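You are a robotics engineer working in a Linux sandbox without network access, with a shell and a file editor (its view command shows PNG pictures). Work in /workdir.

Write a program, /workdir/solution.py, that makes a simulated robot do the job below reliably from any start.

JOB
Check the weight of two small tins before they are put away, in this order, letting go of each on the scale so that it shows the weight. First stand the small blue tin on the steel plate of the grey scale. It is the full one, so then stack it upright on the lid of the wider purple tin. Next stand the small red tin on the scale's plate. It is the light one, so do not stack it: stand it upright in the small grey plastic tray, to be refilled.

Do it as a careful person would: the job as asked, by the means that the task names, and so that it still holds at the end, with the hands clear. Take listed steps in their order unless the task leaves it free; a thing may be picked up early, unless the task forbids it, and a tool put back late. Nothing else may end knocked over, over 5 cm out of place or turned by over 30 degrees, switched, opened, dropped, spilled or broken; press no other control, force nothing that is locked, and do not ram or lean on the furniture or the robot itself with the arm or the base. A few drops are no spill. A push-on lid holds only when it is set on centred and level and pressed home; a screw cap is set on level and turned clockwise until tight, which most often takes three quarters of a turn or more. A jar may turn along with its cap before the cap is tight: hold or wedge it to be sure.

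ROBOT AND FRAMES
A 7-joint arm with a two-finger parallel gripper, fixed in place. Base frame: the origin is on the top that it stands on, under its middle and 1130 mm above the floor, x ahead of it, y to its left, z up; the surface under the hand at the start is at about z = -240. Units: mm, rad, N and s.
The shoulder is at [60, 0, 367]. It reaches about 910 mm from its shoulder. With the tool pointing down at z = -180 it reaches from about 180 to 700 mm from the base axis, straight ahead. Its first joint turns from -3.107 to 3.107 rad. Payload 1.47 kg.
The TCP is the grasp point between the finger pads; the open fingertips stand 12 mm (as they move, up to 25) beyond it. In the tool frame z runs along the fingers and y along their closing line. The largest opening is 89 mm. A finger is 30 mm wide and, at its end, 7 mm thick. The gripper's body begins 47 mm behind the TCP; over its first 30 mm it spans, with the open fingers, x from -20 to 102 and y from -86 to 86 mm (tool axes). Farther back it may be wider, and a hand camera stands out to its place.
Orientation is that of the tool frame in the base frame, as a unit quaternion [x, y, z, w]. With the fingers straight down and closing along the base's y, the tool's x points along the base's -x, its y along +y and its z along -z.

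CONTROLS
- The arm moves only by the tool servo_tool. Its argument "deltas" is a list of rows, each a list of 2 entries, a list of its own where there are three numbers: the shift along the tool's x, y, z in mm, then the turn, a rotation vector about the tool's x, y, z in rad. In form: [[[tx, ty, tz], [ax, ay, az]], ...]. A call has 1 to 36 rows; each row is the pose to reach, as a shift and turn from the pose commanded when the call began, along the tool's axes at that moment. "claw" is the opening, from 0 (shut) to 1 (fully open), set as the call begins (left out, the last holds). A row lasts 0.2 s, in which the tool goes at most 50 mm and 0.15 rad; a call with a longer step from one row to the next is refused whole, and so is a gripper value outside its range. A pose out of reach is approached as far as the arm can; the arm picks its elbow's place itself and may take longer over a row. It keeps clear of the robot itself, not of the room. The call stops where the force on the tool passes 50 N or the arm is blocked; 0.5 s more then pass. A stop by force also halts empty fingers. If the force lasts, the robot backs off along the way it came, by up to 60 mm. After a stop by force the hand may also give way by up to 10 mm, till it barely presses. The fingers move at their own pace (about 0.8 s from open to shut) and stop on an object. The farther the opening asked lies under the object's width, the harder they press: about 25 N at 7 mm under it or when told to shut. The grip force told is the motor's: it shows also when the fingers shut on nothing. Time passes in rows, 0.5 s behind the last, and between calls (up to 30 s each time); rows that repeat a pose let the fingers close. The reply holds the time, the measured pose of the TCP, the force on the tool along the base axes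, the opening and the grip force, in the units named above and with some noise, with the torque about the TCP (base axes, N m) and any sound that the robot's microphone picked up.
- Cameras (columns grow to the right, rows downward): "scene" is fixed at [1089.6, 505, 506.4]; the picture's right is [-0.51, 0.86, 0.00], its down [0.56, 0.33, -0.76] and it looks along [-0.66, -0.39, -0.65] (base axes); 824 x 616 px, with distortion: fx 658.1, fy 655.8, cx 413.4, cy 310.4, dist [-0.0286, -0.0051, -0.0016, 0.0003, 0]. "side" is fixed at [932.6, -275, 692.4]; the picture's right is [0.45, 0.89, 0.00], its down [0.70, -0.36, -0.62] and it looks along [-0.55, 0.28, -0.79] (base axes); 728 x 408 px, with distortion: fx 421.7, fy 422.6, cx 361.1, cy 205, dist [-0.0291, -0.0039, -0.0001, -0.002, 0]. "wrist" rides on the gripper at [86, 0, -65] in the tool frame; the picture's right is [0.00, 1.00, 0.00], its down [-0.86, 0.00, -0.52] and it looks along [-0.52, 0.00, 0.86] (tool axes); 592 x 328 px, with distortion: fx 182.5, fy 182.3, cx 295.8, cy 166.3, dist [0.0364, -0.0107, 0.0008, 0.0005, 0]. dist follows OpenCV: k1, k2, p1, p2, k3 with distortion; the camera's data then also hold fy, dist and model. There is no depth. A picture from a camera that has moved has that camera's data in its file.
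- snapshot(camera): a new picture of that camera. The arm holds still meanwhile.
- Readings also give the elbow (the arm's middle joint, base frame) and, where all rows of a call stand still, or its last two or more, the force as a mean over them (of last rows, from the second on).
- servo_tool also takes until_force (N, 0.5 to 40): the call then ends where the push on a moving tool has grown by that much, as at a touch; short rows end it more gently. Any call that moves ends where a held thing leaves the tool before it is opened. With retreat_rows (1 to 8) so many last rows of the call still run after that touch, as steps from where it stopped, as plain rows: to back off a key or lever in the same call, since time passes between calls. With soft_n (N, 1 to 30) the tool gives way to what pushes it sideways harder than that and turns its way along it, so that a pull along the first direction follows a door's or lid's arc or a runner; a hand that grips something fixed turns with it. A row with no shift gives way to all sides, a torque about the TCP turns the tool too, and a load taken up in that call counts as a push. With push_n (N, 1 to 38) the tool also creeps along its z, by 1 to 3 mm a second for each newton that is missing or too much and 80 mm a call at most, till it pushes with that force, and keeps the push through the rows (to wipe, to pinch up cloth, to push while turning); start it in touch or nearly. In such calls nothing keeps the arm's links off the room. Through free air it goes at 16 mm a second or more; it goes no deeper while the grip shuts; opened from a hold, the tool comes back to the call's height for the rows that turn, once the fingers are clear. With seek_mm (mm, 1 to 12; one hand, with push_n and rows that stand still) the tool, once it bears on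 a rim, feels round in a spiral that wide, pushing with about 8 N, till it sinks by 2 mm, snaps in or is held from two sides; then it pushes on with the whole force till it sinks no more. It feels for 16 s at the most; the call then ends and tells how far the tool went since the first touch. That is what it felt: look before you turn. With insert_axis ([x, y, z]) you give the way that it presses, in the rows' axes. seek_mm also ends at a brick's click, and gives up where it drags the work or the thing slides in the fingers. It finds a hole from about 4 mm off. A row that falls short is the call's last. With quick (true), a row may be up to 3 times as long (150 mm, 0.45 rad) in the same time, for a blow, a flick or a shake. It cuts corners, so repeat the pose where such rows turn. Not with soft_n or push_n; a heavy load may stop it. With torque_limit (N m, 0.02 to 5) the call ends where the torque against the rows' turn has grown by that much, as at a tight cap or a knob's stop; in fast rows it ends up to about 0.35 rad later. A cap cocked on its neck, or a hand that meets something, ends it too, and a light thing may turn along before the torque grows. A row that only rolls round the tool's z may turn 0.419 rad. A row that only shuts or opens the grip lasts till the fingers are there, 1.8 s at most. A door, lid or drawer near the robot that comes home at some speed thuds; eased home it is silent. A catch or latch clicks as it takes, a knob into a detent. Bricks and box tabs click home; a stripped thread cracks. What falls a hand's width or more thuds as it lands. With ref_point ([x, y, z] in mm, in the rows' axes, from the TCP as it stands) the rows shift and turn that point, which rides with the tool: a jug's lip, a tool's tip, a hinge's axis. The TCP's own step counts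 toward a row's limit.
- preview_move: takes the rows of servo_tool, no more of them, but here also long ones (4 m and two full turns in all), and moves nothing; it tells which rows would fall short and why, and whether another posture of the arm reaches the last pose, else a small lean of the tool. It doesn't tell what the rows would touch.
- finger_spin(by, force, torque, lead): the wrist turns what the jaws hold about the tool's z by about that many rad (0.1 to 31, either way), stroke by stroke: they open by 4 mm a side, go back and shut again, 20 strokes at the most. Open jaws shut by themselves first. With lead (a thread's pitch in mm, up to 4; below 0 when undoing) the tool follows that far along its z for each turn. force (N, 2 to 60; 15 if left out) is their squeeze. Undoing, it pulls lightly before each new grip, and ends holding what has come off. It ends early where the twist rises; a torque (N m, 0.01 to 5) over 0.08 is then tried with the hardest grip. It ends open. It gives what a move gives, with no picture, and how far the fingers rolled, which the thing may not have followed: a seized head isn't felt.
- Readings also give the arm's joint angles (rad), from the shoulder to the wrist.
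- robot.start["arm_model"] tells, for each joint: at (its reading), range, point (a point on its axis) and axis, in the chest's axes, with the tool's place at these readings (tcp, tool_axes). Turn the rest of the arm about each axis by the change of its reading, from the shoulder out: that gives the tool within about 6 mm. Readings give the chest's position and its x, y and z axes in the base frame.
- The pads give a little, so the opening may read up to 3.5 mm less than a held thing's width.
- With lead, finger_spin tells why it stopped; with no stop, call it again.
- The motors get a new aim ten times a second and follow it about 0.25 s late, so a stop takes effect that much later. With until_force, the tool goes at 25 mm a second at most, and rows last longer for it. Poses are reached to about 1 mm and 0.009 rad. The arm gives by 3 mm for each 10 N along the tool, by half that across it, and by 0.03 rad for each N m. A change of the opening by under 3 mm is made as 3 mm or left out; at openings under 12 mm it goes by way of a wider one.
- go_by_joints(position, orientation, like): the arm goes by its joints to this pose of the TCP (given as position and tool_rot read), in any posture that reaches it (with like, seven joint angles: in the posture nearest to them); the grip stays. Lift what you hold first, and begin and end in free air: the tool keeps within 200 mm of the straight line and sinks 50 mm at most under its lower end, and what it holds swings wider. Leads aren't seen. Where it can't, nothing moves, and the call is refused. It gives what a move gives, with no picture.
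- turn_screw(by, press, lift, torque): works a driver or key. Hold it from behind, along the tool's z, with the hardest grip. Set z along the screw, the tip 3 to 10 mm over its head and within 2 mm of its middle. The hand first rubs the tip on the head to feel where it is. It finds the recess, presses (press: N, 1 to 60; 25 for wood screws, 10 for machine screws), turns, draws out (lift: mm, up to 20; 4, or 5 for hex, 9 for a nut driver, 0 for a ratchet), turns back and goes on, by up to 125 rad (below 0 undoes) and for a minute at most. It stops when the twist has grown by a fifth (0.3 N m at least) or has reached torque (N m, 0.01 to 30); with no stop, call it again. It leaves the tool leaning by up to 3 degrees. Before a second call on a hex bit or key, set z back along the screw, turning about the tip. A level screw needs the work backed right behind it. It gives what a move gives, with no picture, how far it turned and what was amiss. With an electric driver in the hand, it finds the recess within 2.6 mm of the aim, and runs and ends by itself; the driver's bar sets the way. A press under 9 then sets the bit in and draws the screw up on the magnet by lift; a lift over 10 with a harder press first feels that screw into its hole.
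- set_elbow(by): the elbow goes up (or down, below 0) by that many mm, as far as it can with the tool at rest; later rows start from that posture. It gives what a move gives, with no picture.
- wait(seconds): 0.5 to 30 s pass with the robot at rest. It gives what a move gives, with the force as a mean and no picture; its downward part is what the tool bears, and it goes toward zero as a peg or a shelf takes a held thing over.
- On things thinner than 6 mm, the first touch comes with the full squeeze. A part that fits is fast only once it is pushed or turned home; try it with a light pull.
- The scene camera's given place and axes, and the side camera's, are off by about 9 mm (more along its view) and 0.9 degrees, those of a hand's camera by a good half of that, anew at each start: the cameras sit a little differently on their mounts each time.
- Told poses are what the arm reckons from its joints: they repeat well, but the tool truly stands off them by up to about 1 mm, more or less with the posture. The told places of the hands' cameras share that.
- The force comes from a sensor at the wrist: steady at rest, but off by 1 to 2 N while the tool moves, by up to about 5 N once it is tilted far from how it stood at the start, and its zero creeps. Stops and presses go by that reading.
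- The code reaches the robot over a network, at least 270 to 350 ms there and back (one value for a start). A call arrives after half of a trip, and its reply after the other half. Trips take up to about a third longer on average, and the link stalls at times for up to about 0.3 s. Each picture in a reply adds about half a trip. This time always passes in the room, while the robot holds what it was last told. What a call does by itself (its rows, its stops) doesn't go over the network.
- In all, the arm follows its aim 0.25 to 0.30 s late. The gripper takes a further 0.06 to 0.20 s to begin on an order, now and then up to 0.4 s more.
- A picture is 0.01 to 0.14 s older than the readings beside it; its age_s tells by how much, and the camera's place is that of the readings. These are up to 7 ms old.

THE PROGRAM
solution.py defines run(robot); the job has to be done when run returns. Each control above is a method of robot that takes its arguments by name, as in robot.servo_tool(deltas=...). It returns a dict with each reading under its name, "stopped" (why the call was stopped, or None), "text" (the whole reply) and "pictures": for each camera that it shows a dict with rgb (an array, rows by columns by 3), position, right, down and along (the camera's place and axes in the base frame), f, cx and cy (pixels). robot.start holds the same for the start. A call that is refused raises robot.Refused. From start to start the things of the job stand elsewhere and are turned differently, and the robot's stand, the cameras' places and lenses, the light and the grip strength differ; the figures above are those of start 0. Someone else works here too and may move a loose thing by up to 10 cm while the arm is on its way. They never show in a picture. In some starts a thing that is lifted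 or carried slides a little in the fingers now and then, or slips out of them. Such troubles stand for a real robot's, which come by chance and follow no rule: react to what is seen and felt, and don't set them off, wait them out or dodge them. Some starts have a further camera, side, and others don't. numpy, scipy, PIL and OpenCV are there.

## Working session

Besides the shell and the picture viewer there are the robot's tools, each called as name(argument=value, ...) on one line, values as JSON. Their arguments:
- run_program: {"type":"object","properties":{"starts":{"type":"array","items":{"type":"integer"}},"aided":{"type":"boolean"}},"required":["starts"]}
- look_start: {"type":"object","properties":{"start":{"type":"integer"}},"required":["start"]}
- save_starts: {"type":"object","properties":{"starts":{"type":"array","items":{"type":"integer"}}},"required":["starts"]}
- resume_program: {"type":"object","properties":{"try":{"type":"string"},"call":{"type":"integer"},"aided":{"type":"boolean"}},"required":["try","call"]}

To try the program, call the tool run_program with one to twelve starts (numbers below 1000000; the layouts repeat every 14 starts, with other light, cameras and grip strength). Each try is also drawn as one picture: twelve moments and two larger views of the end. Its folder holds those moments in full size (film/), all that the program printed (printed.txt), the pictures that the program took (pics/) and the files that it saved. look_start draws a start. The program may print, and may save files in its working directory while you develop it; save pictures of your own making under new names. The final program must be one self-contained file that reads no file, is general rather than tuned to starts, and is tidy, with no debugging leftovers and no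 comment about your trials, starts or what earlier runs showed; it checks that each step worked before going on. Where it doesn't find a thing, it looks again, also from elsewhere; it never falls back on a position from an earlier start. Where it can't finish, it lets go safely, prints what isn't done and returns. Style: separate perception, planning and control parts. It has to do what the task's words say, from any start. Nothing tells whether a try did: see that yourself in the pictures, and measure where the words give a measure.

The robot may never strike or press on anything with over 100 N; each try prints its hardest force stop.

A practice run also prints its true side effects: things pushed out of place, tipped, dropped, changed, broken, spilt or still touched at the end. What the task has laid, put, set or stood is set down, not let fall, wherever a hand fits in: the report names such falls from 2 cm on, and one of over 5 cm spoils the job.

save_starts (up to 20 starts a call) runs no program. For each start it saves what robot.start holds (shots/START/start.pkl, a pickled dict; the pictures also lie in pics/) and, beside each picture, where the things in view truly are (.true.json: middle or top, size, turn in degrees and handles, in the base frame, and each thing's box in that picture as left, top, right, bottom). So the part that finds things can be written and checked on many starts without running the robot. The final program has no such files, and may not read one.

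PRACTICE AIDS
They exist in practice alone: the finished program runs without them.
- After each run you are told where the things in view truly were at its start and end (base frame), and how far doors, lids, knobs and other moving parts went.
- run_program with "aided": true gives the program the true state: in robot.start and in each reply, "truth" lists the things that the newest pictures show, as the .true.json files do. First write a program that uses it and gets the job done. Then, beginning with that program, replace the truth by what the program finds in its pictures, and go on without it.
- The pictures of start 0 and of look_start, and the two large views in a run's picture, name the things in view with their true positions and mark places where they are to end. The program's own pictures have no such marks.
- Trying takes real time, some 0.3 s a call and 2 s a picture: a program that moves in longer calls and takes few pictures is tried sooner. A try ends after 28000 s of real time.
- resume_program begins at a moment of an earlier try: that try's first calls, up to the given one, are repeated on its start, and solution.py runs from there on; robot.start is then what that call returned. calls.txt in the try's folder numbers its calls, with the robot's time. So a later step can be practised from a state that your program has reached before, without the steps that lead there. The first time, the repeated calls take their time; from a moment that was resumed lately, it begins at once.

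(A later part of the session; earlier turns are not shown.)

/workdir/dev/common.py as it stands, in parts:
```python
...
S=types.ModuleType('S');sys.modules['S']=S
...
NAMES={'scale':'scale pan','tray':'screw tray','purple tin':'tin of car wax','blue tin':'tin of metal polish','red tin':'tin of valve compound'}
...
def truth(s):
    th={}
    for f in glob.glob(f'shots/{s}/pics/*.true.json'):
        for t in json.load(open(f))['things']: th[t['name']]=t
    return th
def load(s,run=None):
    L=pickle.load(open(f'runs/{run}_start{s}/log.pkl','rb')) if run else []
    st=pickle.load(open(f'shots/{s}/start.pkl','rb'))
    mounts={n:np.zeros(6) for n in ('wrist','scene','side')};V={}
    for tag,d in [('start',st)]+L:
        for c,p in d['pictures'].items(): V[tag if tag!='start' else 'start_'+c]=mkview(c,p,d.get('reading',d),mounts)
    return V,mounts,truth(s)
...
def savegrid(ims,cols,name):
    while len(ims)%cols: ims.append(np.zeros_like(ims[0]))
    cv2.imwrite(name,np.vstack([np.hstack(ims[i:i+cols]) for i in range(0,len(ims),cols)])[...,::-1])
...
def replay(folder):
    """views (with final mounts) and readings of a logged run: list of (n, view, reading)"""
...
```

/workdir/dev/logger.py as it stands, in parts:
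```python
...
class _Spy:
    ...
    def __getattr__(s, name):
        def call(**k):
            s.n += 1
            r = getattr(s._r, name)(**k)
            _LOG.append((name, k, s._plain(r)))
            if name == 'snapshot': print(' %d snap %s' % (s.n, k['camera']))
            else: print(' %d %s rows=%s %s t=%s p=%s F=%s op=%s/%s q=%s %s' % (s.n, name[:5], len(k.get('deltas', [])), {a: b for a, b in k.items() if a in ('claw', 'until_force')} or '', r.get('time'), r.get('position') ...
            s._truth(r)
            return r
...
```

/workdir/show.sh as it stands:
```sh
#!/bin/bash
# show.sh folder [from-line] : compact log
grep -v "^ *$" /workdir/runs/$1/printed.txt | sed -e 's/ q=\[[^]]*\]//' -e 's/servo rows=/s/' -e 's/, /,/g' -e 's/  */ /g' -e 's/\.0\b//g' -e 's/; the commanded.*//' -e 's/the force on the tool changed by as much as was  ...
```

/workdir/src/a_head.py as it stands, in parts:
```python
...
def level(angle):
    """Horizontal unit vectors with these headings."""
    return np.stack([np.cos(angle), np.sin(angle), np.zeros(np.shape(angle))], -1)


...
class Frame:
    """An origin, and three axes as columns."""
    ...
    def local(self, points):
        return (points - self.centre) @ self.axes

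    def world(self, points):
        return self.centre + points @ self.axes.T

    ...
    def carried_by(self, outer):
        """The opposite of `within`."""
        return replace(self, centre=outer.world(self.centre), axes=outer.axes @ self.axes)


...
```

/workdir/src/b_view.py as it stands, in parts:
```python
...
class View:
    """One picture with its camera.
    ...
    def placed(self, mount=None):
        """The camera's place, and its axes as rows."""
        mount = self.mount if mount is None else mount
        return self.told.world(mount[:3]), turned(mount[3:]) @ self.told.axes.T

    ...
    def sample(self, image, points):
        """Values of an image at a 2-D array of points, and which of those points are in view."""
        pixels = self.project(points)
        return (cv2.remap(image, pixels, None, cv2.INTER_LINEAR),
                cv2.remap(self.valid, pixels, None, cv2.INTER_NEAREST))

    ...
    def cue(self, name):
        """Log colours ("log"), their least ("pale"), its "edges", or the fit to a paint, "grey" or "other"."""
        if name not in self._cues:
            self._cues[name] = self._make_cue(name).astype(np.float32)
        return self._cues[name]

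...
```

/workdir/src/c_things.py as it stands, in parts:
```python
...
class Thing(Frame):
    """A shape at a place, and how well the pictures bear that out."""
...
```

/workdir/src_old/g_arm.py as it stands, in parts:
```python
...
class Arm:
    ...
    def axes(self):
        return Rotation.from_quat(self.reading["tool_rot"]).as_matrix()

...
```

View /workdir/runs/008_start3/film.png

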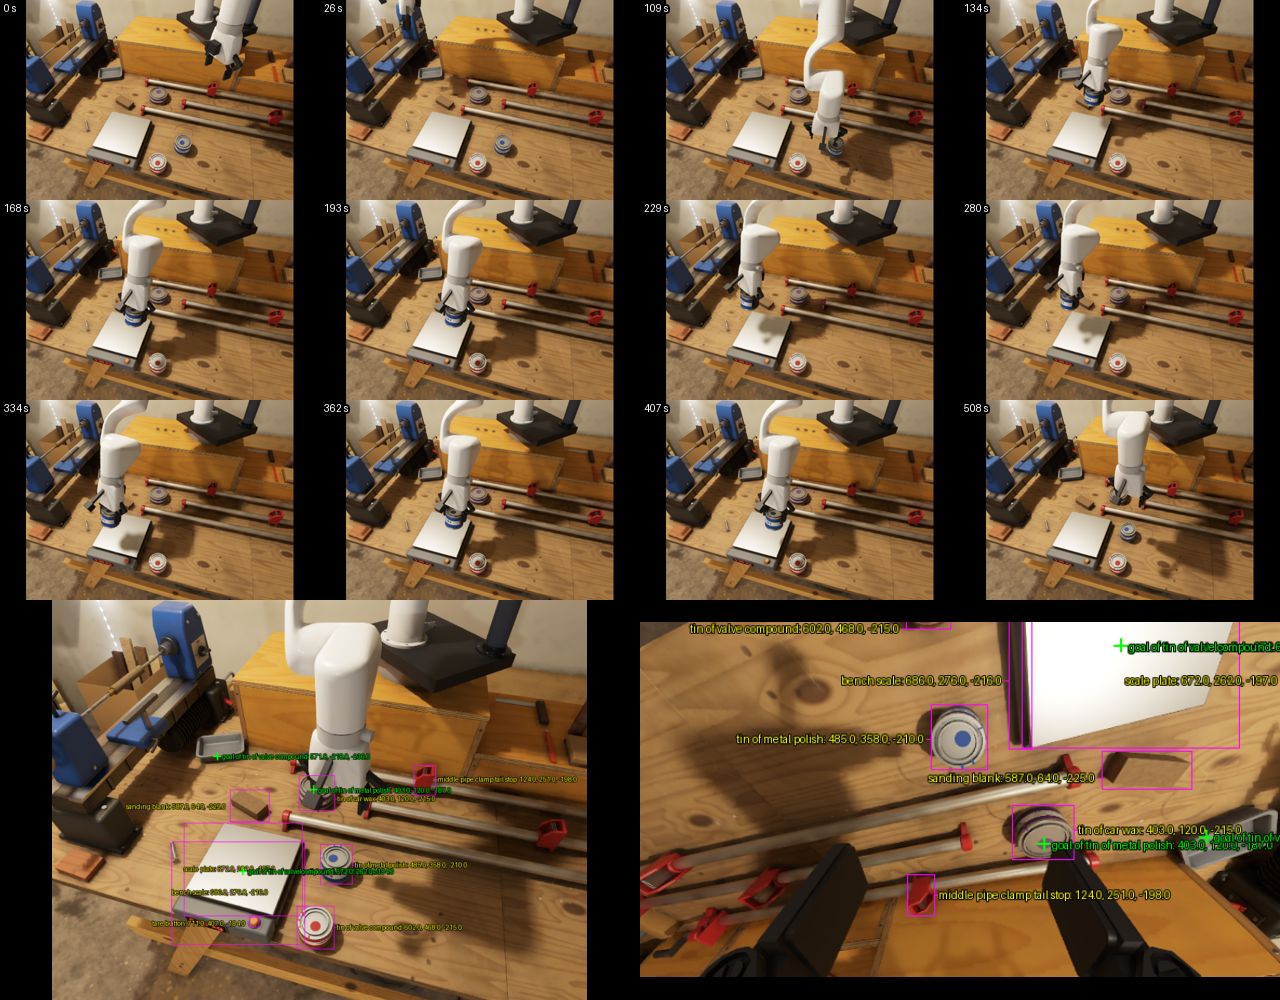

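```bash
cd /workdir && ./show.sh 008_start3 | sed -n '426,462p;503,530p'; for s in 0 9 6 8 11 7; do echo "== $s"; ./show.sh 008_start$s | grep "find_near\|find_anyhow\|Trying\|Done\|TROUBLE" | sed -e 's/ ax=\[0. 0. 1.\]//' -e 's/# find_//' -e 's/ hd=[-0-9]*//' -e 's/ [0-9.]*s / /' | tr '\n' ';' | cut -c1-2200; echo; done
```

```text
Trying again: the scale is never where it was last seen.
 # release 0.2s [ 520.8 366.6 -159.5] turn -0 lean -11
 # path 0.0s z=-30 vias=0
 183 s9 t=412.6 p=[522.5,367.6,-94] F=[0.3,0.1,-1.6] op=72.2/27.8 
 TRUTH blue ((516,363,-121),11) -13
 184 snap wrist
 TRUTH blue ((514,362,-122),11) -13
 # follow 0.7s blue tin c=[-17.4 0.1 63.8] ax=[-0.17 0. -0.99] hd=55 s=0.73
 # release 0.2s [ 522. 367.6 -152. ] turn -0 lean -10
 # path 0.0s z=-87 vias=0
 185 s3 t=415.6 p=[520.5,367.1,-87.6] F=[0.2,0.3,-1.8] op=72.2/27.6 
 186 s20 {'until_force': 4} t=420.7 p=[521.8,368.5,-164] F=[-0.3,0.1,-1.9] op=72.2/28 
Trying again: the blue tin did not come to rest where it should.
 187 s3 t=422.2 p=[521.2,367.3,-124.4] F=[-0.2,0.2,-1.8] op=72.2/28.3 
 TRUTH blue ((515,362,-152),10) -13
 # release 0.2s [ 504.8 374. -148.3] turn 38 lean -6
 # path 0.0s z=-83 vias=0
 188 s9 t=425.2 p=[505.3,374.7,-82.7] F=[0.4,-0.1,-1.8] op=72.2/27.8 
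 TRUTH blue ((504,369,-110),7) 27
 189 snap wrist
 # follow 0.8s blue tin c=[-17.4 0.1 63.8] ax=[-0.17 0. -0.99] hd=55 s=0.75
 # release 0.2s [ 504.8 374. -148.3] turn 38 lean -6
 190 s20 {'until_force': 4} t=431.8 p=[505.2,373.5,-160.6] F=[0.2,0.3,-1.8] op=72.2/27.9 
 TRUTH blue ((504,367,-188),7) 27
Trying again: the blue tin did not come to rest where it should.
 191 s3 t=433.6 p=[504.6,374.4,-119.6] F=[0.7,0,-1.6] op=72.2/28.2 
 # release 0.2s [ 524.5 349.4 -148.3] turn -38 lean -6
 # path 0.0s z=-83 vias=0
 192 s15 t=437.7 p=[524.3,348.6,-83.9] F=[0.1,0.3,-1.8] op=72.2/28 
 TRUTH blue ((518,349,-111),7) -53
 193 snap wrist
 # follow 0.7s blue tin c=[-17.4 0.1 63.8] ax=[-0.17 0. -0.99] hd=55 s=0.70
 # release 0.2s [ 524.5 349.4 -148.3] turn -38 lean -6
 194 s20 {'until_force': 4} t=444.1 p=[524.5,349.9,-160.3] F=[0,0.3,-1.6] op=72.2/27.6 
Trying again: the blue tin did not come to rest where it should.
 195 s3 t=445.6 p=[524.7,350,-120.9] F=[0,0.2,-1.8] op=72.2/28.1 
 # release 0.2s [ 515.3 330.9 -148.3] turn -88 lean -6
Stopped: 10 attempts did not stand the blue tin on the scale.
Not done: standing the blue tin on the scale.
Not done: standing the blue tin on the purple tin.
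Not done: standing the red tin on the scale.
Not done: standing the red tin on the tray.
 # release 0.2s [ 487.8 360.6 -145. ] turn -10 lean -3
 # path 0.0s z=-80 vias=0
 211 s13 t=493.9 p=[488.3,360.7,-80.2] F=[0.2,0,-1.7] op=72.2/27.5 
 TRUTH blue ((484,358,-108),4) -21
 212 snap wrist
 # follow 1.0s blue tin c=[-17.4 0.1 63.8] ax=[-0.17 0. -0.99] hd=55 s=0.77
 # release 0.2s [ 487.8 360.6 -145. ] turn -10 lean -3
 213 s21 {'until_force': 4} t=500.9 p=[487.5,360.8,-157.9] F=[0.2,0.1,-1.6] op=72.2/27.6 
 214 s18 {'until_force': 4} t=503.1 p=[487.9,360.4,-180.1] F=[0.3,0.2,-1.5] op=72.2/28.6 stopped in row 6: TOUCH
 TRUTH blue ((484,358,-208),1) -21
 215 s1 {'claw': 1} t=504.6 p=[487.8,360.6,-180] F=[0.2,0.1,0.3] op=88.5/0.1 
 TRUTH blue ((485,358,-210),0) -21
 216 s11 t=507.7 p=[486.7,361.2,29.4] F=[0.1,0,0] op=88.5/0.1 
== 0
 near blue tin c=[ 343.1 482.2 -210.2] s=0.77; near scale c=[ 672.5 191.4 -194.2] s=0.77; near blue tin c=[ 654.9 191.2 -164.2] s=0.74; near scale c=[ 672.3 190.4 -194.2] s=0.83;Done: the blue tin was stood on the scale.; near blue tin c=[ 655.4 191. -164.2] s=0.74; near purple tin c=[ 403.1 48.4 -215.2] s=0.76; near blue tin c=[ 402.6 47.1 -160.2] s=0.77; near purple tin c=[ 409.7 48.6 -215.2] s=0.55;Done: the blue tin was stood on the purple tin.; near red tin c=[ 468.2 385.5 -215.2] s=0.77; near scale c=[ 672.2 191.2 -194.2] s=0.74; near red tin c=[ 654.6 190.4 -169.2] s=0.74; near scale c=[ 672.3 190.3 -194.2] s=0.84;Done: the red tin was stood on the scale.; near red tin c=[ 655.6 191.9 -169.2] s=0.70; near tray c=[ 605.8 -288.4 -210.2] s=0.82; near red tin c=[ 607.3 -288.8 -211.2] s=0.79; near tray c=[ 606.7 -288.8 -210.2] s=0.76;Done: the red tin was stood on the tray.; near blue tin c=[ 402.7 47.7 -160.2] s=0.73; near purple tin c=[ 410.3 51.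 -215.2] s=0.52;

== 9
 near blue tin c=[ 476.6 340.2 -211.8] s=0.74; near scale c=[ 673.4 192. -195.8] s=0.83; near blue tin c=[ 657.2 192.6 -165.8] s=0.75; near scale c=[ 672.6 190.3 -195.8] s=0.82;Done: the blue tin was stood on the scale.; near blue tin c=[ 656.7 193.1 -165.8] s=0.75; near purple tin c=[ 402.5 48.7 -216.8] s=0.77; near blue tin c=[ 402.4 47.3 -161.8] s=0.76; near purple tin c=[ 408.9 45.7 -216.8] s=0.56;Done: the blue tin was stood on the purple tin.; near red tin c=[ 599.1 415.2 -216.8] s=0.70; near scale c=[ 672.4 190.5 -195.8] s=0.86; near red tin c=[ 655.3 189.6 -170.8] s=0.69; near scale c=[ 673.1 190.5 -195.8] s=0.85;Done: the red tin was stood on the scale.; near red tin c=[ 655.2 191.5 -170.8] s=0.72; near tray c=[ 672.5 -195. -211.8] s=0.77;Trying again: the red tin did not come to rest where it should.; near tray c=[ 673.1 -194.7 -211.8] s=0.82;Trying again: the red tin did not come to rest where it should.; near tray c=[ 668.6 -195.1 -211.8] s=0.80; near red tin c=[ 665.3 -198.1 -212.8] s=0.79; near tray c=[ 668.1 -195.9 -211.8] s=0.81;Done: the red tin was stood on the tray.; near blue tin c=[ 403.6 46.9 -161.8] s=0.69; near purple tin c=[ 411.7 52.1 -216.8] s=0.50; near blue tin c=[ 402.8 46.4 -161.8] s=0.77; near purple tin c=[ 403.7 48.6 -216.8] s=0.75; near blue tin c=[ 404.3 48. -161.8] s=0.77; near purple tin c=[ 409.8 52.3 -216.8] s=0.52;

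== 6
 near blue tin c=[ 448.1 337.9 -210.3] s=0.64;Trying again: a move was stopped in row 6: the held thing left the tool; anyhow blue tin c=[ 471.4 302. -210.3] s=0.66; near blue tin c=[ 470.9 301.6 -210.3] s=0.64;Trying again: a move was stopped in row 5: the held thing left the tool; anyhow blue tin c=[ 471.5 303.5 -210.3] s=0.71; near blue tin c=[ 471.5 303.5 -210.3] s=0.62;Trying again: a move was stopped in row 1: the held thing left the tool; anyhow blue tin c=[ 479.5 315.5 -210.3] s=0.71; near blue tin c=[ 479.8 315.3 -210.3] s=0.64; near scale c=[ 672.2 190.8 -194.3] s=0.83; near blue tin c=[ 655.7 189.7 -164.3] s=0.72; near scale c=[ 672.6 190. -194.3] s=0.83;Done: the blue tin was stood on the scale.; near blue tin c=[ 655.5 189.5 -164.3] s=0.72; near purple tin c=[ 374.8 94.1 -215.3] s=0.78; near blue tin c=[ 375.8 93. -160.3] s=0.72; near purple tin c=[ 381.3 97.8 -215.3] s=0.56;Done: the blue tin was stood on the purple tin.; near red tin c=[ 544.3 435.8 -215.3] s=0.69;Trying again: a move was stopped in row 6: the held thing left the tool; anyhow red tin c=[ 568.2 389.3 -215.3] s=0.69; near red tin c=[ 568.3 389.2 -215.3] s=0.69; near scale c=[ 672.2 190.6 -194.3] s=0.86; near red tin c=[ 655.7 189.4 -169.3] s=0.69; near scale c=[ 672.3 190.1 -194.3] s=0.85;Done: the red tin was stood on the scale.; near red tin c=[ 656.7 191.1 -169.3] s=0.67; near tray c=[ 665. -214.6 -210.3] s=0.82; near red tin c=[ 653. -206.7 -211.3] s=0.78; near tray c=[ 665.5 -214.8 -210.3] s=0.80;Done: the red tin was stood on the tray.; near blue tin c=[ 375.7 93.1 -160.3] s=0.67; near purple tin c=[ 382.5 101.4 -215.3] s=0.48; near blue tin c=[ 375.7 92.8 -160.3] s=0.72; near purple tin c=[ 374.8 94.1 -215.3] s=0.78; near blue tin c=[ 375.2 93.5 -160.3] s=0.72; near purple tin c=[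 381.5 97.3 -215.3] s=0.55;

== 8
 near blue tin c=[ 515.2 461.9 -211.4] s=0.75; near scale c=[ 672. 192. -195.4] s=0.86; near blue tin c=[ 658.3 192.4 -165.4] s=0.69; near scale c=[ 672.3 190.5 -195.4] s=0.83;Done: the blue tin was stood on the scale.; near blue tin c=[ 654.1 192. -165.4] s=0.78; near purple tin c=[ 441.4 24. -216.4] s=0.77; near blue tin c=[ 441.6 23.3 -161.4] s=0.79; near purple tin c=[ 448.4 24.1 -216.4] s=0.57;Done: the blue tin was stood on the purple tin.; near red tin c=[ 430.1 517.7 -216.4] s=0.75; near scale c=[ 671.6 191.5 -195.4] s=0.86; near red tin c=[ 654.1 191.8 -170.4] s=0.72; near scale c=[ 672.3 191. -195.4] s=0.82;Done: the red tin was stood on the scale.; near red tin c=[ 653.8 191.5 -170.4] s=0.70; near tray c=[ 745.5 -57.9 -211.4] s=0.80; near red tin c=[ 739. -52.8 -212.4] s=0.75; near tray c=[ 746.1 -58. -211.4] s=0.75;Done: the red tin was stood on the tray.; near blue tin c=[ 441.6 23. -161.4] s=0.73; near purple tin c=[ 454.4 30.9 -216.4] s=0.40; near blue tin c=[ 441. 22.9 -161.4] s=0.79; near purple tin c=[ 441.5 23.7 -216.4] s=0.77; near purple tin c=[ 441.3 23.5 -216.4] s=0.77; near blue tin c=[ 442.6 23.1 -161.4] s=0.77; near purple tin c=[ 448.8 23.9 -216.4] s=0.53;

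== 11
 near blue tin c=[ 329.7 477.2 -205.8] s=0.69; near blue tin c=[ 328.5 478.4 -205.8] s=0.63; near scale c=[ 671.5 192.4 -193.8] s=0.85; near blue tin c=[ 651.8 192.2 -163.8] s=0.73; near scale c=[ 669.9 189.9 -193.8] s=0.82;Done: the blue tin was stood on the scale.; near blue tin c=[ 651.8 192.6 -163.8] s=0.72; near purple tin c=[ 400.7 48.8 -214.8] s=0.76; near blue tin c=[ 399.6 48.6 -159.8] s=0.74; near purple tin c=[ 407.6 48.9 -214.8] s=0.55;Done: the blue tin was stood on the purple tin.; near red tin c=[ 542.8 338.1 -214.8] s=0.74; near scale c=[ 670.5 191.7 -193.8] s=0.82; near red tin c=[ 653.5 192.6 -168.8] s=0.73; near scale c=[ 669.7 190.4 -193.8] s=0.81;Done: the red tin was stood on the scale.; near red tin c=[ 653.8 192.3 -168.8] s=0.73; near tray c=[ 467.4 -133. -209.8] s=0.86; near red tin c=[ 466.8 -133.8 -210.8] s=0.73; near tray c=[ 468.2 -133.4 -209.8] s=0.79;Done: the red tin was stood on the tray.; near blue tin c=[ 399.7 48.9 -159.8] s=0.66; near purple tin c=[ 408.2 50.1 -214.8] s=0.52;

== 7
 near blue tin c=[ 368.1 461.2 -210.8] s=0.78; near scale c=[ 673.4 192.5 -194.8] s=0.80; near blue tin c=[ 655.8 192.1 -164.8] s=0.74; near scale c=[ 672.1 190.9 -194.8] s=0.83;Done: the blue tin was stood on the scale.; near blue tin c=[ 655.9 192.4 -164.8] s=0.75; near purple tin c=[ 413.7 30.9 -215.8] s=0.77; near blue tin c=[ 413.4 29.3 -160.8] s=0.77; near purple tin c=[ 420.2 31.5 -215.8] s=0.56;Done: the blue tin was stood on the purple tin.; near red tin c=[ 573.1 424.2 -215.8] s=0.70;Trying again: a move was stopped in row 7: the held thing left the tool; anyhow red tin c=[ 576.1 356.8 -215.8] s=0.75; near red tin c=[ 575.6 356.6 -215.8] s=0.73; near scale c=[ 672.2 191.8 -194.8] s=0.78; near red tin c=[ 656.2 191. -169.8] s=0.73; near scale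 c=[ 672.1 190.6 -194.8] s=0.83;Done: the red tin was stood on the scale.; near red tin c=[ 657.1 192.9 -169.8] s=0.74;Trying again: a move was stopped in row 22: the held thing left the tool; anyhow red tin c=[ 610.8 -276.1 -200.3] ax=[ 0.07 -0.38 0.92] s=0.74; near red tin c=[ 615.4 -277.4 -200.3] ax=[ 0.07 -0.38 0.92] s=0.72; near tray c=[ 605.2 -292.2 -210.8] s=0.80; near red tin c=[ 605.9 -291.1 -211.8] s=0.83; near tray c=[ 604. -291.9 -210.8] s=0.82;Done: the red tin was stood on the tray.; near blue tin c=[ 413.9 29.3 -160.8] s=0.72; near purple tin c=[ 423.5 31.4 -215.8] s=0.48; near blue tin c=[ 413.5 29.4 -160.8] s=0.77; near purple tin c=[ 413.4 30.7 -215.8] s=0.77; near blue tin c=[ 413.4 29.5 -160.8] s=0.77; near purple tin c=[ 421. 31.8 -215.8] s=0.56;
```

```bash
cd /workdir && cat > dev/v1.py <<'EOF'
from common import *
# show wrist pictures n of run with true outlines
ims=[]
for a in sys.argv[1:]:
    f,ns=a.split(':');V={v.n:v for v in replay('runs/'+f)}
    for n in map(int,ns.split(',')):
        im=V[n].rgb.copy();im=cv2.resize(im,(592,328));cv2.putText(im,f'{f} {n}',(5,15),0,.5,(0,255,0),1);ims.append(im)
savegrid(ims,2,'pics/v1.png')
EOF
python3 dev/v1.py 008_start3:40 008_start0:35,37
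```

```text
Traceback (most recent call last):
  File "/workdir/dev/v1.py", line 7, in <module>
    im=V[n].rgb.copy();im=cv2.resize(im,(592,328));cv2.putText(im,f'{f} {n}',(5,15),0,.5,(0,255,0),1);ims.append(im)
       ~^^^
KeyError: 35
```

```bash
cd /workdir && ./show.sh 008_start6 | sed -n '38,140p' | grep -v "# path\|# release\|snap"
```

```text
 # survey red tin c=[ 543.7 435.5 -215.3] ax=[0. 0. 1.] hd=0 s=0.71
 # grasp 0.9s [ 446.1 338.3 -204.3] turn 0 lean 0 scale
 27 s20 t=103.3 p=[445.5,337.7,-135.1] F=[-0.3,-0.1,-0.1] op=88.9/0.1 
 # find_near 0.9s blue tin c=[ 448.1 337.9 -210.3] ax=[0. 0. 1.] hd=-1 s=0.64
 # grasp 0.4s [ 448.1 337.9 -204.3] turn 0 lean 0 scale
 29 s3 t=106.7 p=[448.3,338.1,-135.2] F=[-0.1,0,0.6] op=88.9/0.1 
 30 s15 {'until_force': 6} t=110.5 p=[448.1,338.1,-204.8] F=[0,0,0.2] op=88.9/0.1 
 31 s1 {'claw': 0.6067415730337079} t=112 p=[448.2,338,-204.5] F=[-0.2,0.8,1.3] op=73.7/28.5 
 33 s5 t=114.6 p=[448,338.2,-139.5] F=[0.1,-0.2,-1.8] op=73.7/27.9 
 34 s11 t=116.7 p=[520.9,246.7,-133.5] F=[-0.1,0.3,0.1] op=53.9/0.2 stopped in row 6: the held thing left the tool
 TRUTH blue ((470,302,-210),0) 139
Trying again: a move was stopped in row 6: the held thing left the tool
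 35 s1 {'claw': 1} t=118.3 p=[520.9,246.6,-133.6] F=[0.1,0.2,0.4] op=88.9/0.1 
 36 s4 t=120.2 p=[520.9,246.4,-63.1] F=[0,-0.2,0.1] op=88.9/0 
 37 wait rows=0 t=123 p=[521.1,246.5,-63.2] F=[0,-0.2,0.3] op=88.9/0 
 38 s5 t=124.9 p=[432.4,199.5,-29.8] F=[0.2,0.2,0.1] op=88.9/0.1 
 40 s5 t=127.3 p=[525.1,191.6,-30.3] F=[0,0.3,0.3] op=88.9/0.1 
 42 s4 t=129.4 p=[547.8,261,-29.6] F=[0.1,0.1,0] op=88.9/0 
 44 s4 t=131.6 p=[471.5,287.3,-30.4] F=[0.1,0,0.4] op=88.9/0 
 # find_anyhow 10.6s blue tin c=[ 471.4 302. -210.3] ax=[0. 0. 1.] hd=0 s=0.66
 # grasp 0.3s [ 471.4 302. -204.3] turn 0 lean 0 scale
 48 s7 t=146.7 p=[472.1,302.8,-135.4] F=[0.3,-0.1,0.4] op=88.9/0 
 # find_near 1.0s blue tin c=[ 470.9 301.6 -210.3] ax=[0. 0. 1.] hd=-3 s=0.64
 # grasp 0.4s [ 470.9 301.6 -204.3] turn 0 lean 0 scale
 50 s3 t=150.1 p=[470,301.2,-135.3] F=[0.1,0.3,0.4] op=88.9/0 
 51 s15 {'until_force': 6} t=154 p=[471.7,301.5,-204] F=[0.1,-0.2,0.2] op=88.9/0.1 
 52 s1 {'claw': 0.6067415730337079} t=155.5 p=[471.3,301.5,-203.7] F=[0,0.3,0] op=71.9/28.1 
 TRUTH blue ((472,302,-210),0) 139
 54 s5 t=158.1 p=[471.2,301.4,-139.3] F=[-0.1,0.3,0.2] op=53.9/0.1 stopped in row 5: the held thing left the tool
 TRUTH blue ((471,304,-210),0) 139
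Trying again: a move was stopped in row 5: the held thing left the tool
 55 s1 {'claw': 1} t=159.5 p=[471.3,301.4,-139.4] F=[-0.1,0,0.1] op=88.9/0 
 56 s4 t=161.3 p=[471.3,301,-68.7] F=[0.1,0.1,-0.1] op=88.9/0.1 
 57 wait rows=0 t=164.3 p=[471.3,301.2,-68.9] F=[0.4,0.1,0] op=88.9/0.1 
 58 s5 t=166.1 p=[390.7,242.7,-29.9] F=[-0.4,0.1,-0.2] op=88.9/0.1 
 60 s5 t=168.5 p=[482.6,247.8,-29.8] F=[-0.2,0.1,0.1] op=88.9/0 
 62 s4 t=170.7 p=[495.1,319.8,-30] F=[-0.2,0.2,0] op=88.9/0 
 64 s4 t=172.9 p=[418,334.4,-30.3] F=[0.3,0.1,0.1] op=88.9/0 
 # find_anyhow 11.1s blue tin c=[ 471.5 303.5 -210.3] ax=[0. 0. 1.] hd=0 s=0.71
 # grasp 0.4s [ 471.5 303.5 -204.3] turn 0 lean 0 scale
 68 s7 t=188.4 p=[471.2,303.4,-135.4] F=[-0.2,0.4,0] op=88.9/0.1 
 # find_near 0.8s blue tin c=[ 471.5 303.5 -210.3] ax=[0. 0. 1.] hd=-1 s=0.62
 # grasp 0.4s [ 471.5 303.5 -204.3] turn 0 lean 0 scale
 70 s3 t=191.6 p=[471,303.5,-135.2] F=[-0.1,0,0.1] op=88.9/0.1 
 71 s15 {'until_force': 6} t=195.4 p=[471.9,303.6,-204.6] F=[-0.1,0.2,0.1] op=88.9/0.1 
 72 s1 {'claw': 0.6067415730337079} t=196.9 p=[472.2,303.4,-204.5] F=[-0.1,0.7,0.4] op=71.9/28.6 
 74 s5 t=199.4 p=[471.7,303.6,-138.9] F=[0.2,-0.1,-0.3] op=72.4/0 
 TRUTH blue ((475,308,-203),4) 140
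 75 s10 t=200.3 p=[472.3,303.9,-137] F=[0.1,0.4,0.5] op=53.9/0 stopped in row 1: the held thing left the tool
 TRUTH blue ((479,316,-210),0) 141
Trying again: a move was stopped in row 1: the held thing left the tool
 76 s1 {'claw': 1} t=201.8 p=[471.9,303.6,-137.3] F=[0.1,0.3,0.3] op=88.9/0 
 77 s4 t=203.6 p=[472.5,304,-67.2] F=[0,0.5,0] op=88.9/0.1 
 78 wait rows=0 t=206.5 p=[472.4,304.2,-67.4] F=[0.5,0.3,0] op=88.9/0 
 79 s5 t=208.4 p=[392.1,244.6,-30.1] F=[0.2,0.4,-0.1] op=88.9/0 
 81 s5 t=210.9 p=[482.5,251.4,-30] F=[0.1,0.4,0.1] op=88.9/0 
 83 s4 t=213.1 p=[497.2,323,-29.8] F=[-0.2,0,0.4] op=88.9/0 
 85 s4 t=215.3 p=[418.4,337,-30.4] F=[0.2,0,0] op=88.9/0.1 
```

```bash
cd /workdir && ./show.sh 008_start9 | grep -v "# path" | awk '/Done: the red tin was stood on the scale/{f=1} f' | head -75; echo; ./show.sh 008_start3 | grep -B2 "# follow" | grep -v "^--" | awk '/ s[0-9]+ t=/{p=$0} /TRUTH/{t=$0} /snap/{n=$1} /follow/{print n, t, $0}' | sed -e 's/TRUTH blue//' -e 's/# follow .* blue tin//' | awk 'NR%3==0' | head -40
```

```text
Done: the red tin was stood on the scale.
 # grasp 0.3s [ 655.3 189.6 -161.8] turn -160 lean -8 tray
 75 s13 t=207.4 p=[574.4,163.4,169.9] F=[0,0.1,0.1] op=88.8/0.1 
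 76 go_by rows=0 t=211.6 p=[574.9,163.8,170.3] F=[0,-0.3,0.2] op=88.8/0 
 77 s10 t=215.3 p=[655.1,190.1,-100.4] F=[-0.3,0.1,0] op=88.8/0 
 78 snap wrist
 # find_near 1.0s red tin c=[ 655.2 191.5 -170.8] ax=[0. 0. 1.] hd=-4 s=0.72
 # grasp 0.3s [ 655.2 191.5 -161.8] turn -160 lean -8 tray
 79 s3 t=219.4 p=[655.3,190.7,-102] F=[-0.2,0,0.1] op=88.8/0 
 80 s13 {'until_force': 6} t=222.9 p=[655.2,191.8,-160.8] F=[0,0.2,0.1] op=88.8/0.1 
 81 s1 {'claw': 0.6067415730337079} t=224.4 p=[655.2,191.8,-160.6] F=[-0.3,0.2,0.7] op=73.2/28 
 82 snap wrist
 83 s2 t=226.3 p=[653.8,192.3,-136.6] F=[-0.1,0.2,-1.8] op=73.2/27.6 
 # release 0.0s [ 673.8 -195.6 -202.7] turn -160 lean -8
 84 s18 t=231.2 p=[673.8,-195.9,-141.7] F=[0,0.2,-1.6] op=73.2/27.6 
 TRUTH red ((672,-196,-151),0) 152
 85 snap wrist
 # follow 0.8s red tin c=[-10. 0. 37.4] ax=[-0.42 0. -0.91] hd=-135 s=0.73
 # find_near 0.1s tray c=[ 672.5 -195. -211.8] ax=[0. 0. 1.] hd=110 s=0.77
 # release 0.0s [ 647.8 -196. -182.9] turn -159 lean -25
 86 s5 t=234.6 p=[647.4,-195.8,-121.6] F=[-0.6,0.1,-1.8] op=73.2/28.3 
 TRUTH red ((648,-196,-131),16) 151
 87 snap wrist
 # follow 0.7s red tin c=[-10. 0. 37.4] ax=[-0.42 0. -0.91] hd=-135 s=0.70
 # release 0.0s [ 647.8 -196. -182.9] turn -159 lean -25
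 88 s20 {'until_force': 4} t=239 p=[647.9,-195.8,-166.6] F=[-0.4,-0.1,-1.9] op=73.2/28.3 stopped in row 11: TOUCH
 TRUTH red ((649,-196,-176),15) 152
Trying again: the red tin did not come to rest where it should.
 89 s3 t=240.5 p=[647.1,-195.2,-126.7] F=[-0.4,0.3,-2.1] op=73.2/27.4 
 # release 0.0s [ 652.9 -179.8 -182.9] turn 159 lean -25
 90 s24 t=247.7 p=[585.7,-128.1,27.3] F=[-0.2,0.4,-1.8] op=73.2/28.7 
 TRUTH red ((586,-127,18),15) -127
 91 s24 t=253.4 p=[631.7,-163.9,28.4] F=[0.2,-0.3,-1.4] op=73.2/28.3 
 TRUTH red ((631,-165,20),15) 37
 92 s18 t=257.9 p=[654,-180.5,-121] F=[-0.2,0,-1.5] op=73.2/27.9 
 TRUTH red ((655,-181,-130),16) 111
 93 snap wrist
 # follow 0.8s red tin c=[-8.9 0. 33.9] ax=[-0.41 0. -0.91] hd=-135 s=0.68
 # find_near 0.2s tray c=[ 673.1 -194.7 -211.8] ax=[0. 0. 1.] hd=110 s=0.82
 # release 0.0s [ 655.6 -181.3 -185.4] turn 159 lean -24
 94 s3 t=261 p=[655.3,-180.8,-125] F=[-0.5,-0.5,-1.6] op=73.2/27.6 
 TRUTH red ((656,-182,-134),15) 112
 95 snap wrist
 # follow 1.3s red tin c=[-12.8 0. 48.8] ax=[-0.59 0. -0.81] hd=-132 s=0.66
 # release 0.0s [ 644.3 -172.5 -175.2] turn 159 lean -32
 96 s4 t=264.6 p=[643.9,-172.3,-113.9] F=[-0.3,-0.5,-2.1] op=72.5/28 
 TRUTH red ((645,-173,-123),22) 114
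 97 s19 {'until_force': 4} t=269.4 p=[644.7,-173.3,-186.7] F=[-0.1,-0.4,0.2] op=72.5/28 
 TRUTH tray ((668,-197,-236),None) 112
Trying again: the red tin did not come to rest where it should.
 98 s3 t=271.1 p=[644.1,-172.5,-147.9] F=[-0.3,-0.4,-2] op=72.5/27.5 
 # release 0.0s [ 638.6 -159. -175.2] turn 159 lean -32
 99 s4 t=272.8 p=[650.3,-168.2,-114] F=[-0.2,-0.5,-1.7] op=72.5/27.9 
 TRUTH red ((652,-169,-123),22) 115
 100 snap wrist
 # follow 1.2s red tin c=[-7.9 0. 34.4] ax=[-0.41 0. -0.91] hd=-135 s=0.71
 # find_near 0.2s tray c=[ 668.6 -195.1 -211.8] ax=[0. 0. 1.] hd=112 s=0.80
 # release 0.0s [ 657.5 -195.7 -184.5] turn 159 lean -24
 101 s4 t=276.5 p=[658.5,-195.6,-122.7] F=[-0.7,-0.3,-1.8] op=72.5/27.9 
 TRUTH red ((659,-196,-132),15) 114
 102 snap wrist
 # follow 1.0s red tin c=[-7.9 0. 34.4] ax=[-0.41 0. -0.91] hd=-135 s=0.71
 # release 0.0s [ 657.5 -195.7 -184.5] turn 159 lean -24
 103 s19 {'until_force': 4} t=282.4 p=[657.5,-195.7,-187.1] F=[-0.4,-0.2,-0.7] op=72.5/27.8 stopped in row 18: TOUCH
 104 s1 {'claw': 1} t=283.7 p=[657.6,-195.7,-187.1] F=[-0.6,-0.4,-0.2] op=88.3/0.1 
 TRUTH red ((662,-197,-211),0) 107
 105 s3 t=285.2 p=[656.8,-195.9,-143.4] F=[-0.6,0,-0.7] op=88.3/0 
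 106 wait rows=0 t=286.5 p=[657.1,-195.5,-143.4] F=[-0.6,-0.1,-0.6] op=88.3/0 
 107 snap wrist
 # find_near 1.0s red tin c=[ 665.3 -198.1 -212.8] ax=[0. 0. 1.] hd=1 s=0.79
 # find_near 0.1s tray c=[ 668.1 -195.9 -211.8] ax=[0. 0. 1.] hd=112 s=0.81
Done: the red tin was stood on the tray.
 108 s12 t=291.7 p=[589.4,-108.3,171.3] F=[0,0,-0.3] op=88.3/0.2 
 109 go_by rows=0 t=295.5 p=[589.4,-107.5,170.3] F=[0.4,-0.2,-0.1] op=88.3/0.1 
 110 s11 t=298.6 p=[436.2,50.3,-29.4] F=[-0.1,0.3,-0.4] op=88.3/0.1 

44   ((678,193,-34),17) -26   c=[-0. 0. 6.1] ax=[ 0. 0. -1.] hd=54 s=0.92
52   ((579,208,-139),0) -20   c=[-0. 0. 6.1] ax=[ 0. 0. -1.] hd=54 s=0.92
58   ((701,272,-34),17) -20   c=[-0. 0. 6.1] ax=[ 0. 0. -1.] hd=54 s=0.92
66   ((581,222,-35),17) -26   c=[-0. 0. 6.9] ax=[ 0. 0. -1.] hd=54 s=0.88
72   ((621,321,-36),17) -23   c=[-0.8 0. 7.3] ax=[ 0. 0. -1.] hd=54 s=0.86
80   ((677,192,-35),17) -35   c=[-0.8 0. 7.3] ax=[ 0. 0. -1.] hd=54 s=0.87
88   ((580,209,-140),0) -29   c=[-0.8 0. 7.3] ax=[ 0. 0. -1.] hd=54 s=0.89
94   ((701,273,-36),18) -29   c=[-0.8 0. 7.3] ax=[ 0. 0. -1.] hd=54 s=0.87
102   ((581,222,-36),17) -29   c=[-0.8 0. 7.3] ax=[ 0. 0. -1.] hd=54 s=0.88
108   ((620,322,-37),18) -23   c=[-0.8 0. 7.3] ax=[ 0. 0. -1.] hd=54 s=0.87
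116   ((678,192,-36),17) -35   c=[-0.8 0. 7.3] ax=[ 0. 0. -1.] hd=54 s=0.87
124   ((579,208,-146),1) -29   c=[-0.8 0. 13.6] ax=[ 0. 0. -1.] hd=54 s=0.84
130   ((703,273,-43),18) -30   c=[-0.8 0. 13.6] ax=[ 0. 0. -1.] hd=54 s=0.85
138   ((582,222,-43),18) -30   c=[-0.8 0. 13.6] ax=[ 0. 0. -1.] hd=54 s=0.83
144   ((622,322,-42),18) -23   c=[-0.8 0. 13.6] ax=[ 0. 0. -1.] hd=54 s=0.85
152   ((680,193,-47),17) -35   c=[-0.7 -0. 17.8] ax=[ 0. 0. -1.] hd=54 s=0.79
160   ((580,208,-141),1) -29   c=[-0.7 -0. 17.8] ax=[ 0. 0. -1.] hd=54 s=0.84
166   ((704,274,-46),18) -30   c=[-0.7 -0. 17.8] ax=[ 0. 0. -1.] hd=54 s=0.83
174   ((585,223,-47),18) -30   c=[-0.7 -0. 17.8] ax=[ 0. 0. -1.] hd=54 s=0.79
180   ((624,323,-53),16) -22   c=[-16.2 0.1 56.5] ax=[-0.19 0. -0.98] hd=55 s=0.78
193   ((518,349,-111),7) -53   c=[-17.4 0.1 63.8] ax=[-0.17 0. -0.99] hd=55 s=0.70
205   ((461,332,-114),10) -171   c=[-17.4 0.1 63.8] ax=[-0.17 0. -0.99] hd=55 s=0.66
```

```bash
cd /workdir && python3 dev/v1.py 008_start9:82,85 008_start3:37,40,174,180,184,189
```

```text
(no output)
```

View /workdir/pics/v1.png

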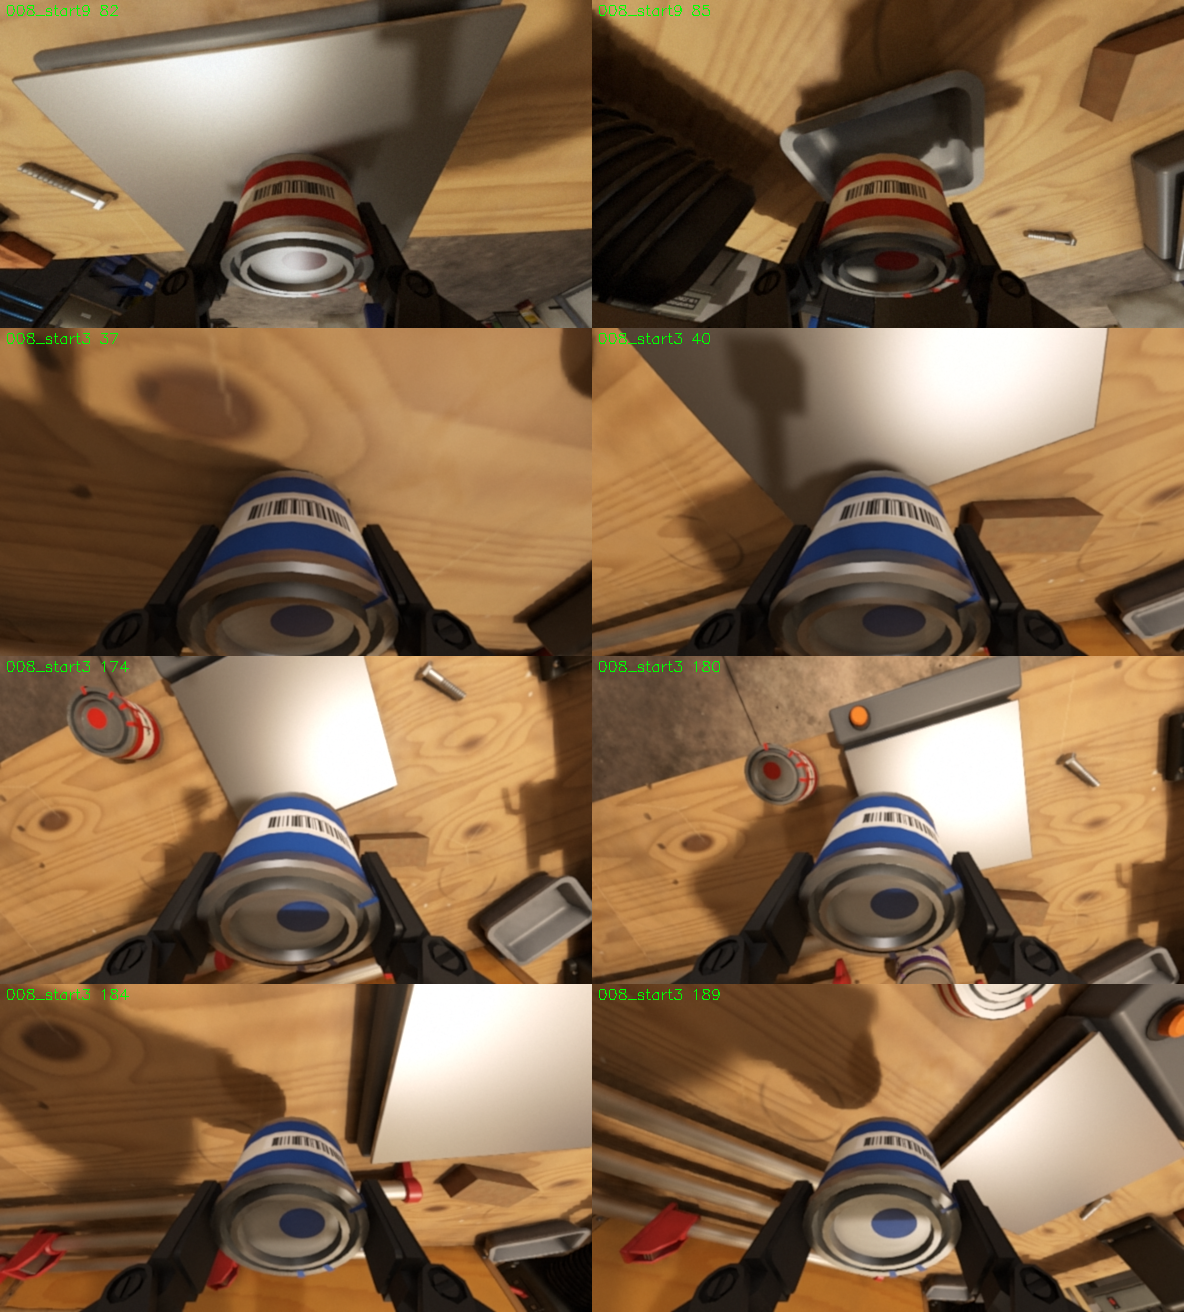

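```bash
cd /workdir && cat > dev/holdset.py <<'EOF'
from common import *
# collect pictures with a held tin and the true in-hand pose
out=[]
for f in sys.argv[1:]:
    V=[v for v in replay('runs/'+f) if v.camera=='wrist']
    ep=None
    for v in V:
        rd=v.reading
        if not(rd['grasp_force']>10 and 55<rd['opening']<80): ep=None;continue
        for sh in S.CARRIED:
            t=v.truth.get(NAMES[sh.name])
            if t and np.linalg.norm(np.array(t['centre'])-v.hand.centre)<45:
                c=v.hand.local(np.array(t['centre'],float))
                if ep is None: ep=len(out);ax=v.hand.axes.T;first=t.get('tilt')
                if first>3: continue
                out.append(dict(run=f,n=v.n,shape=sh.name,centre=c,axes=ax,view=(v.rgb,v.valid,v.matrix,v.dist,v.told.centre,v.told.axes,v.mount,v.hand.centre,v.hand.axes),ep=ep,tilt=t.get('tilt')))
pickle.dump(out,open('dev/holdset.pkl','wb'));print(len(out))
EOF
python3 dev/holdset.py 008_start{0,9,6,8,3,11,7}
cat > dev/h1.py <<'EOF'
from common import *
D=pickle.load(open('dev/holdset.pkl','rb'));SH={s.name:s for s in S.SHAPES}
def mk(d):
    v=S.View.__new__(S.View);v.rgb,v.valid,v.matrix,v.dist,c,a,v.mount,hc,ha=d['view'];v.told=S.Frame(c,a);v.hand=S.Frame(hc,ha);v._cues={};v.camera='wrist';return v
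if __name__=='__main__':
  for name in ('blue tin','red tin'):
    sh=SH[name];z=np.arange(-4,sh.height+4,1.0);P=[]
    for i,d in enumerate(D):
        if d['shape']!=name or d['ep']!=i: continue
        v=mk(d);tin=S.Thing(d['centre'],d['axes'],sh).carried_by(v.hand)
        eye=tin.local(v.placed()[0]);a=np.arctan2(eye[1],eye[0])+np.linspace(-.7,.7,15)
        pts=S.level(a)[None]*35+(z-sh.lift)[:,None,None]*S.UP
        P.append(v.sample(v.cue(sh.colour),tin.world(pts))[0].mean(1))
    print(name,len(P));print(' '.join('%d:%.1f'%(a,b) for a,b in zip(z,np.mean(P,0))))
EOF
python3 dev/h1.py
```

```text
161
blue tin 20
-4:0.0 -3:0.0 -2:0.0 -1:0.0 0:0.0 1:0.1 2:0.1 3:0.2 4:0.3 5:0.4 6:0.6 7:0.7 8:0.8 9:0.8 10:0.9 11:0.9 12:0.9 13:0.9 14:0.9 15:0.9 16:0.9 17:0.9 18:0.8 19:0.6 20:0.4 21:0.3 22:0.2 23:0.1 24:0.1 25:0.0 26:0.0 27:0.0 28:0.0 29:0.0 30:0.0 31:0.0 32:0.0 33:0.0 34:0.0 35:0.1 36:0.1 37:0.1 38:0.1 39:0.3 40:0.5 41:0.7 42:0.9 43:0.9 44:0.9 45:0.8 46:0.8 47:0.8 48:0.8 49:0.9 50:0.8 51:0.7 52:0.5 53:0.3 54:0.2 55:0.1 56:0.1 57:0.1 58:0.1 59:0.1 60:0.1 61:0.1 62:0.1 63:0.1
red tin 14
-4:0.1 -3:0.2 -2:0.2 -1:0.2 0:0.2 1:0.3 2:0.4 3:0.4 4:0.5 5:0.6 6:0.7 7:0.7 8:0.8 9:0.8 10:0.9 11:0.9 12:0.9 13:0.9 14:0.9 15:0.8 16:0.7 17:0.6 18:0.4 19:0.3 20:0.3 21:0.2 22:0.2 23:0.1 24:0.1 25:0.2 26:0.2 27:0.2 28:0.2 29:0.3 30:0.3 31:0.4 32:0.5 33:0.6 34:0.7 35:0.8 36:0.8 37:0.9 38:0.9 39:0.9 40:0.8 41:0.8 42:0.7 43:0.6 44:0.4 45:0.3 46:0.2 47:0.2 48:0.2 49:0.2 50:0.1 51:0.1 52:0.1 53:0.1
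```

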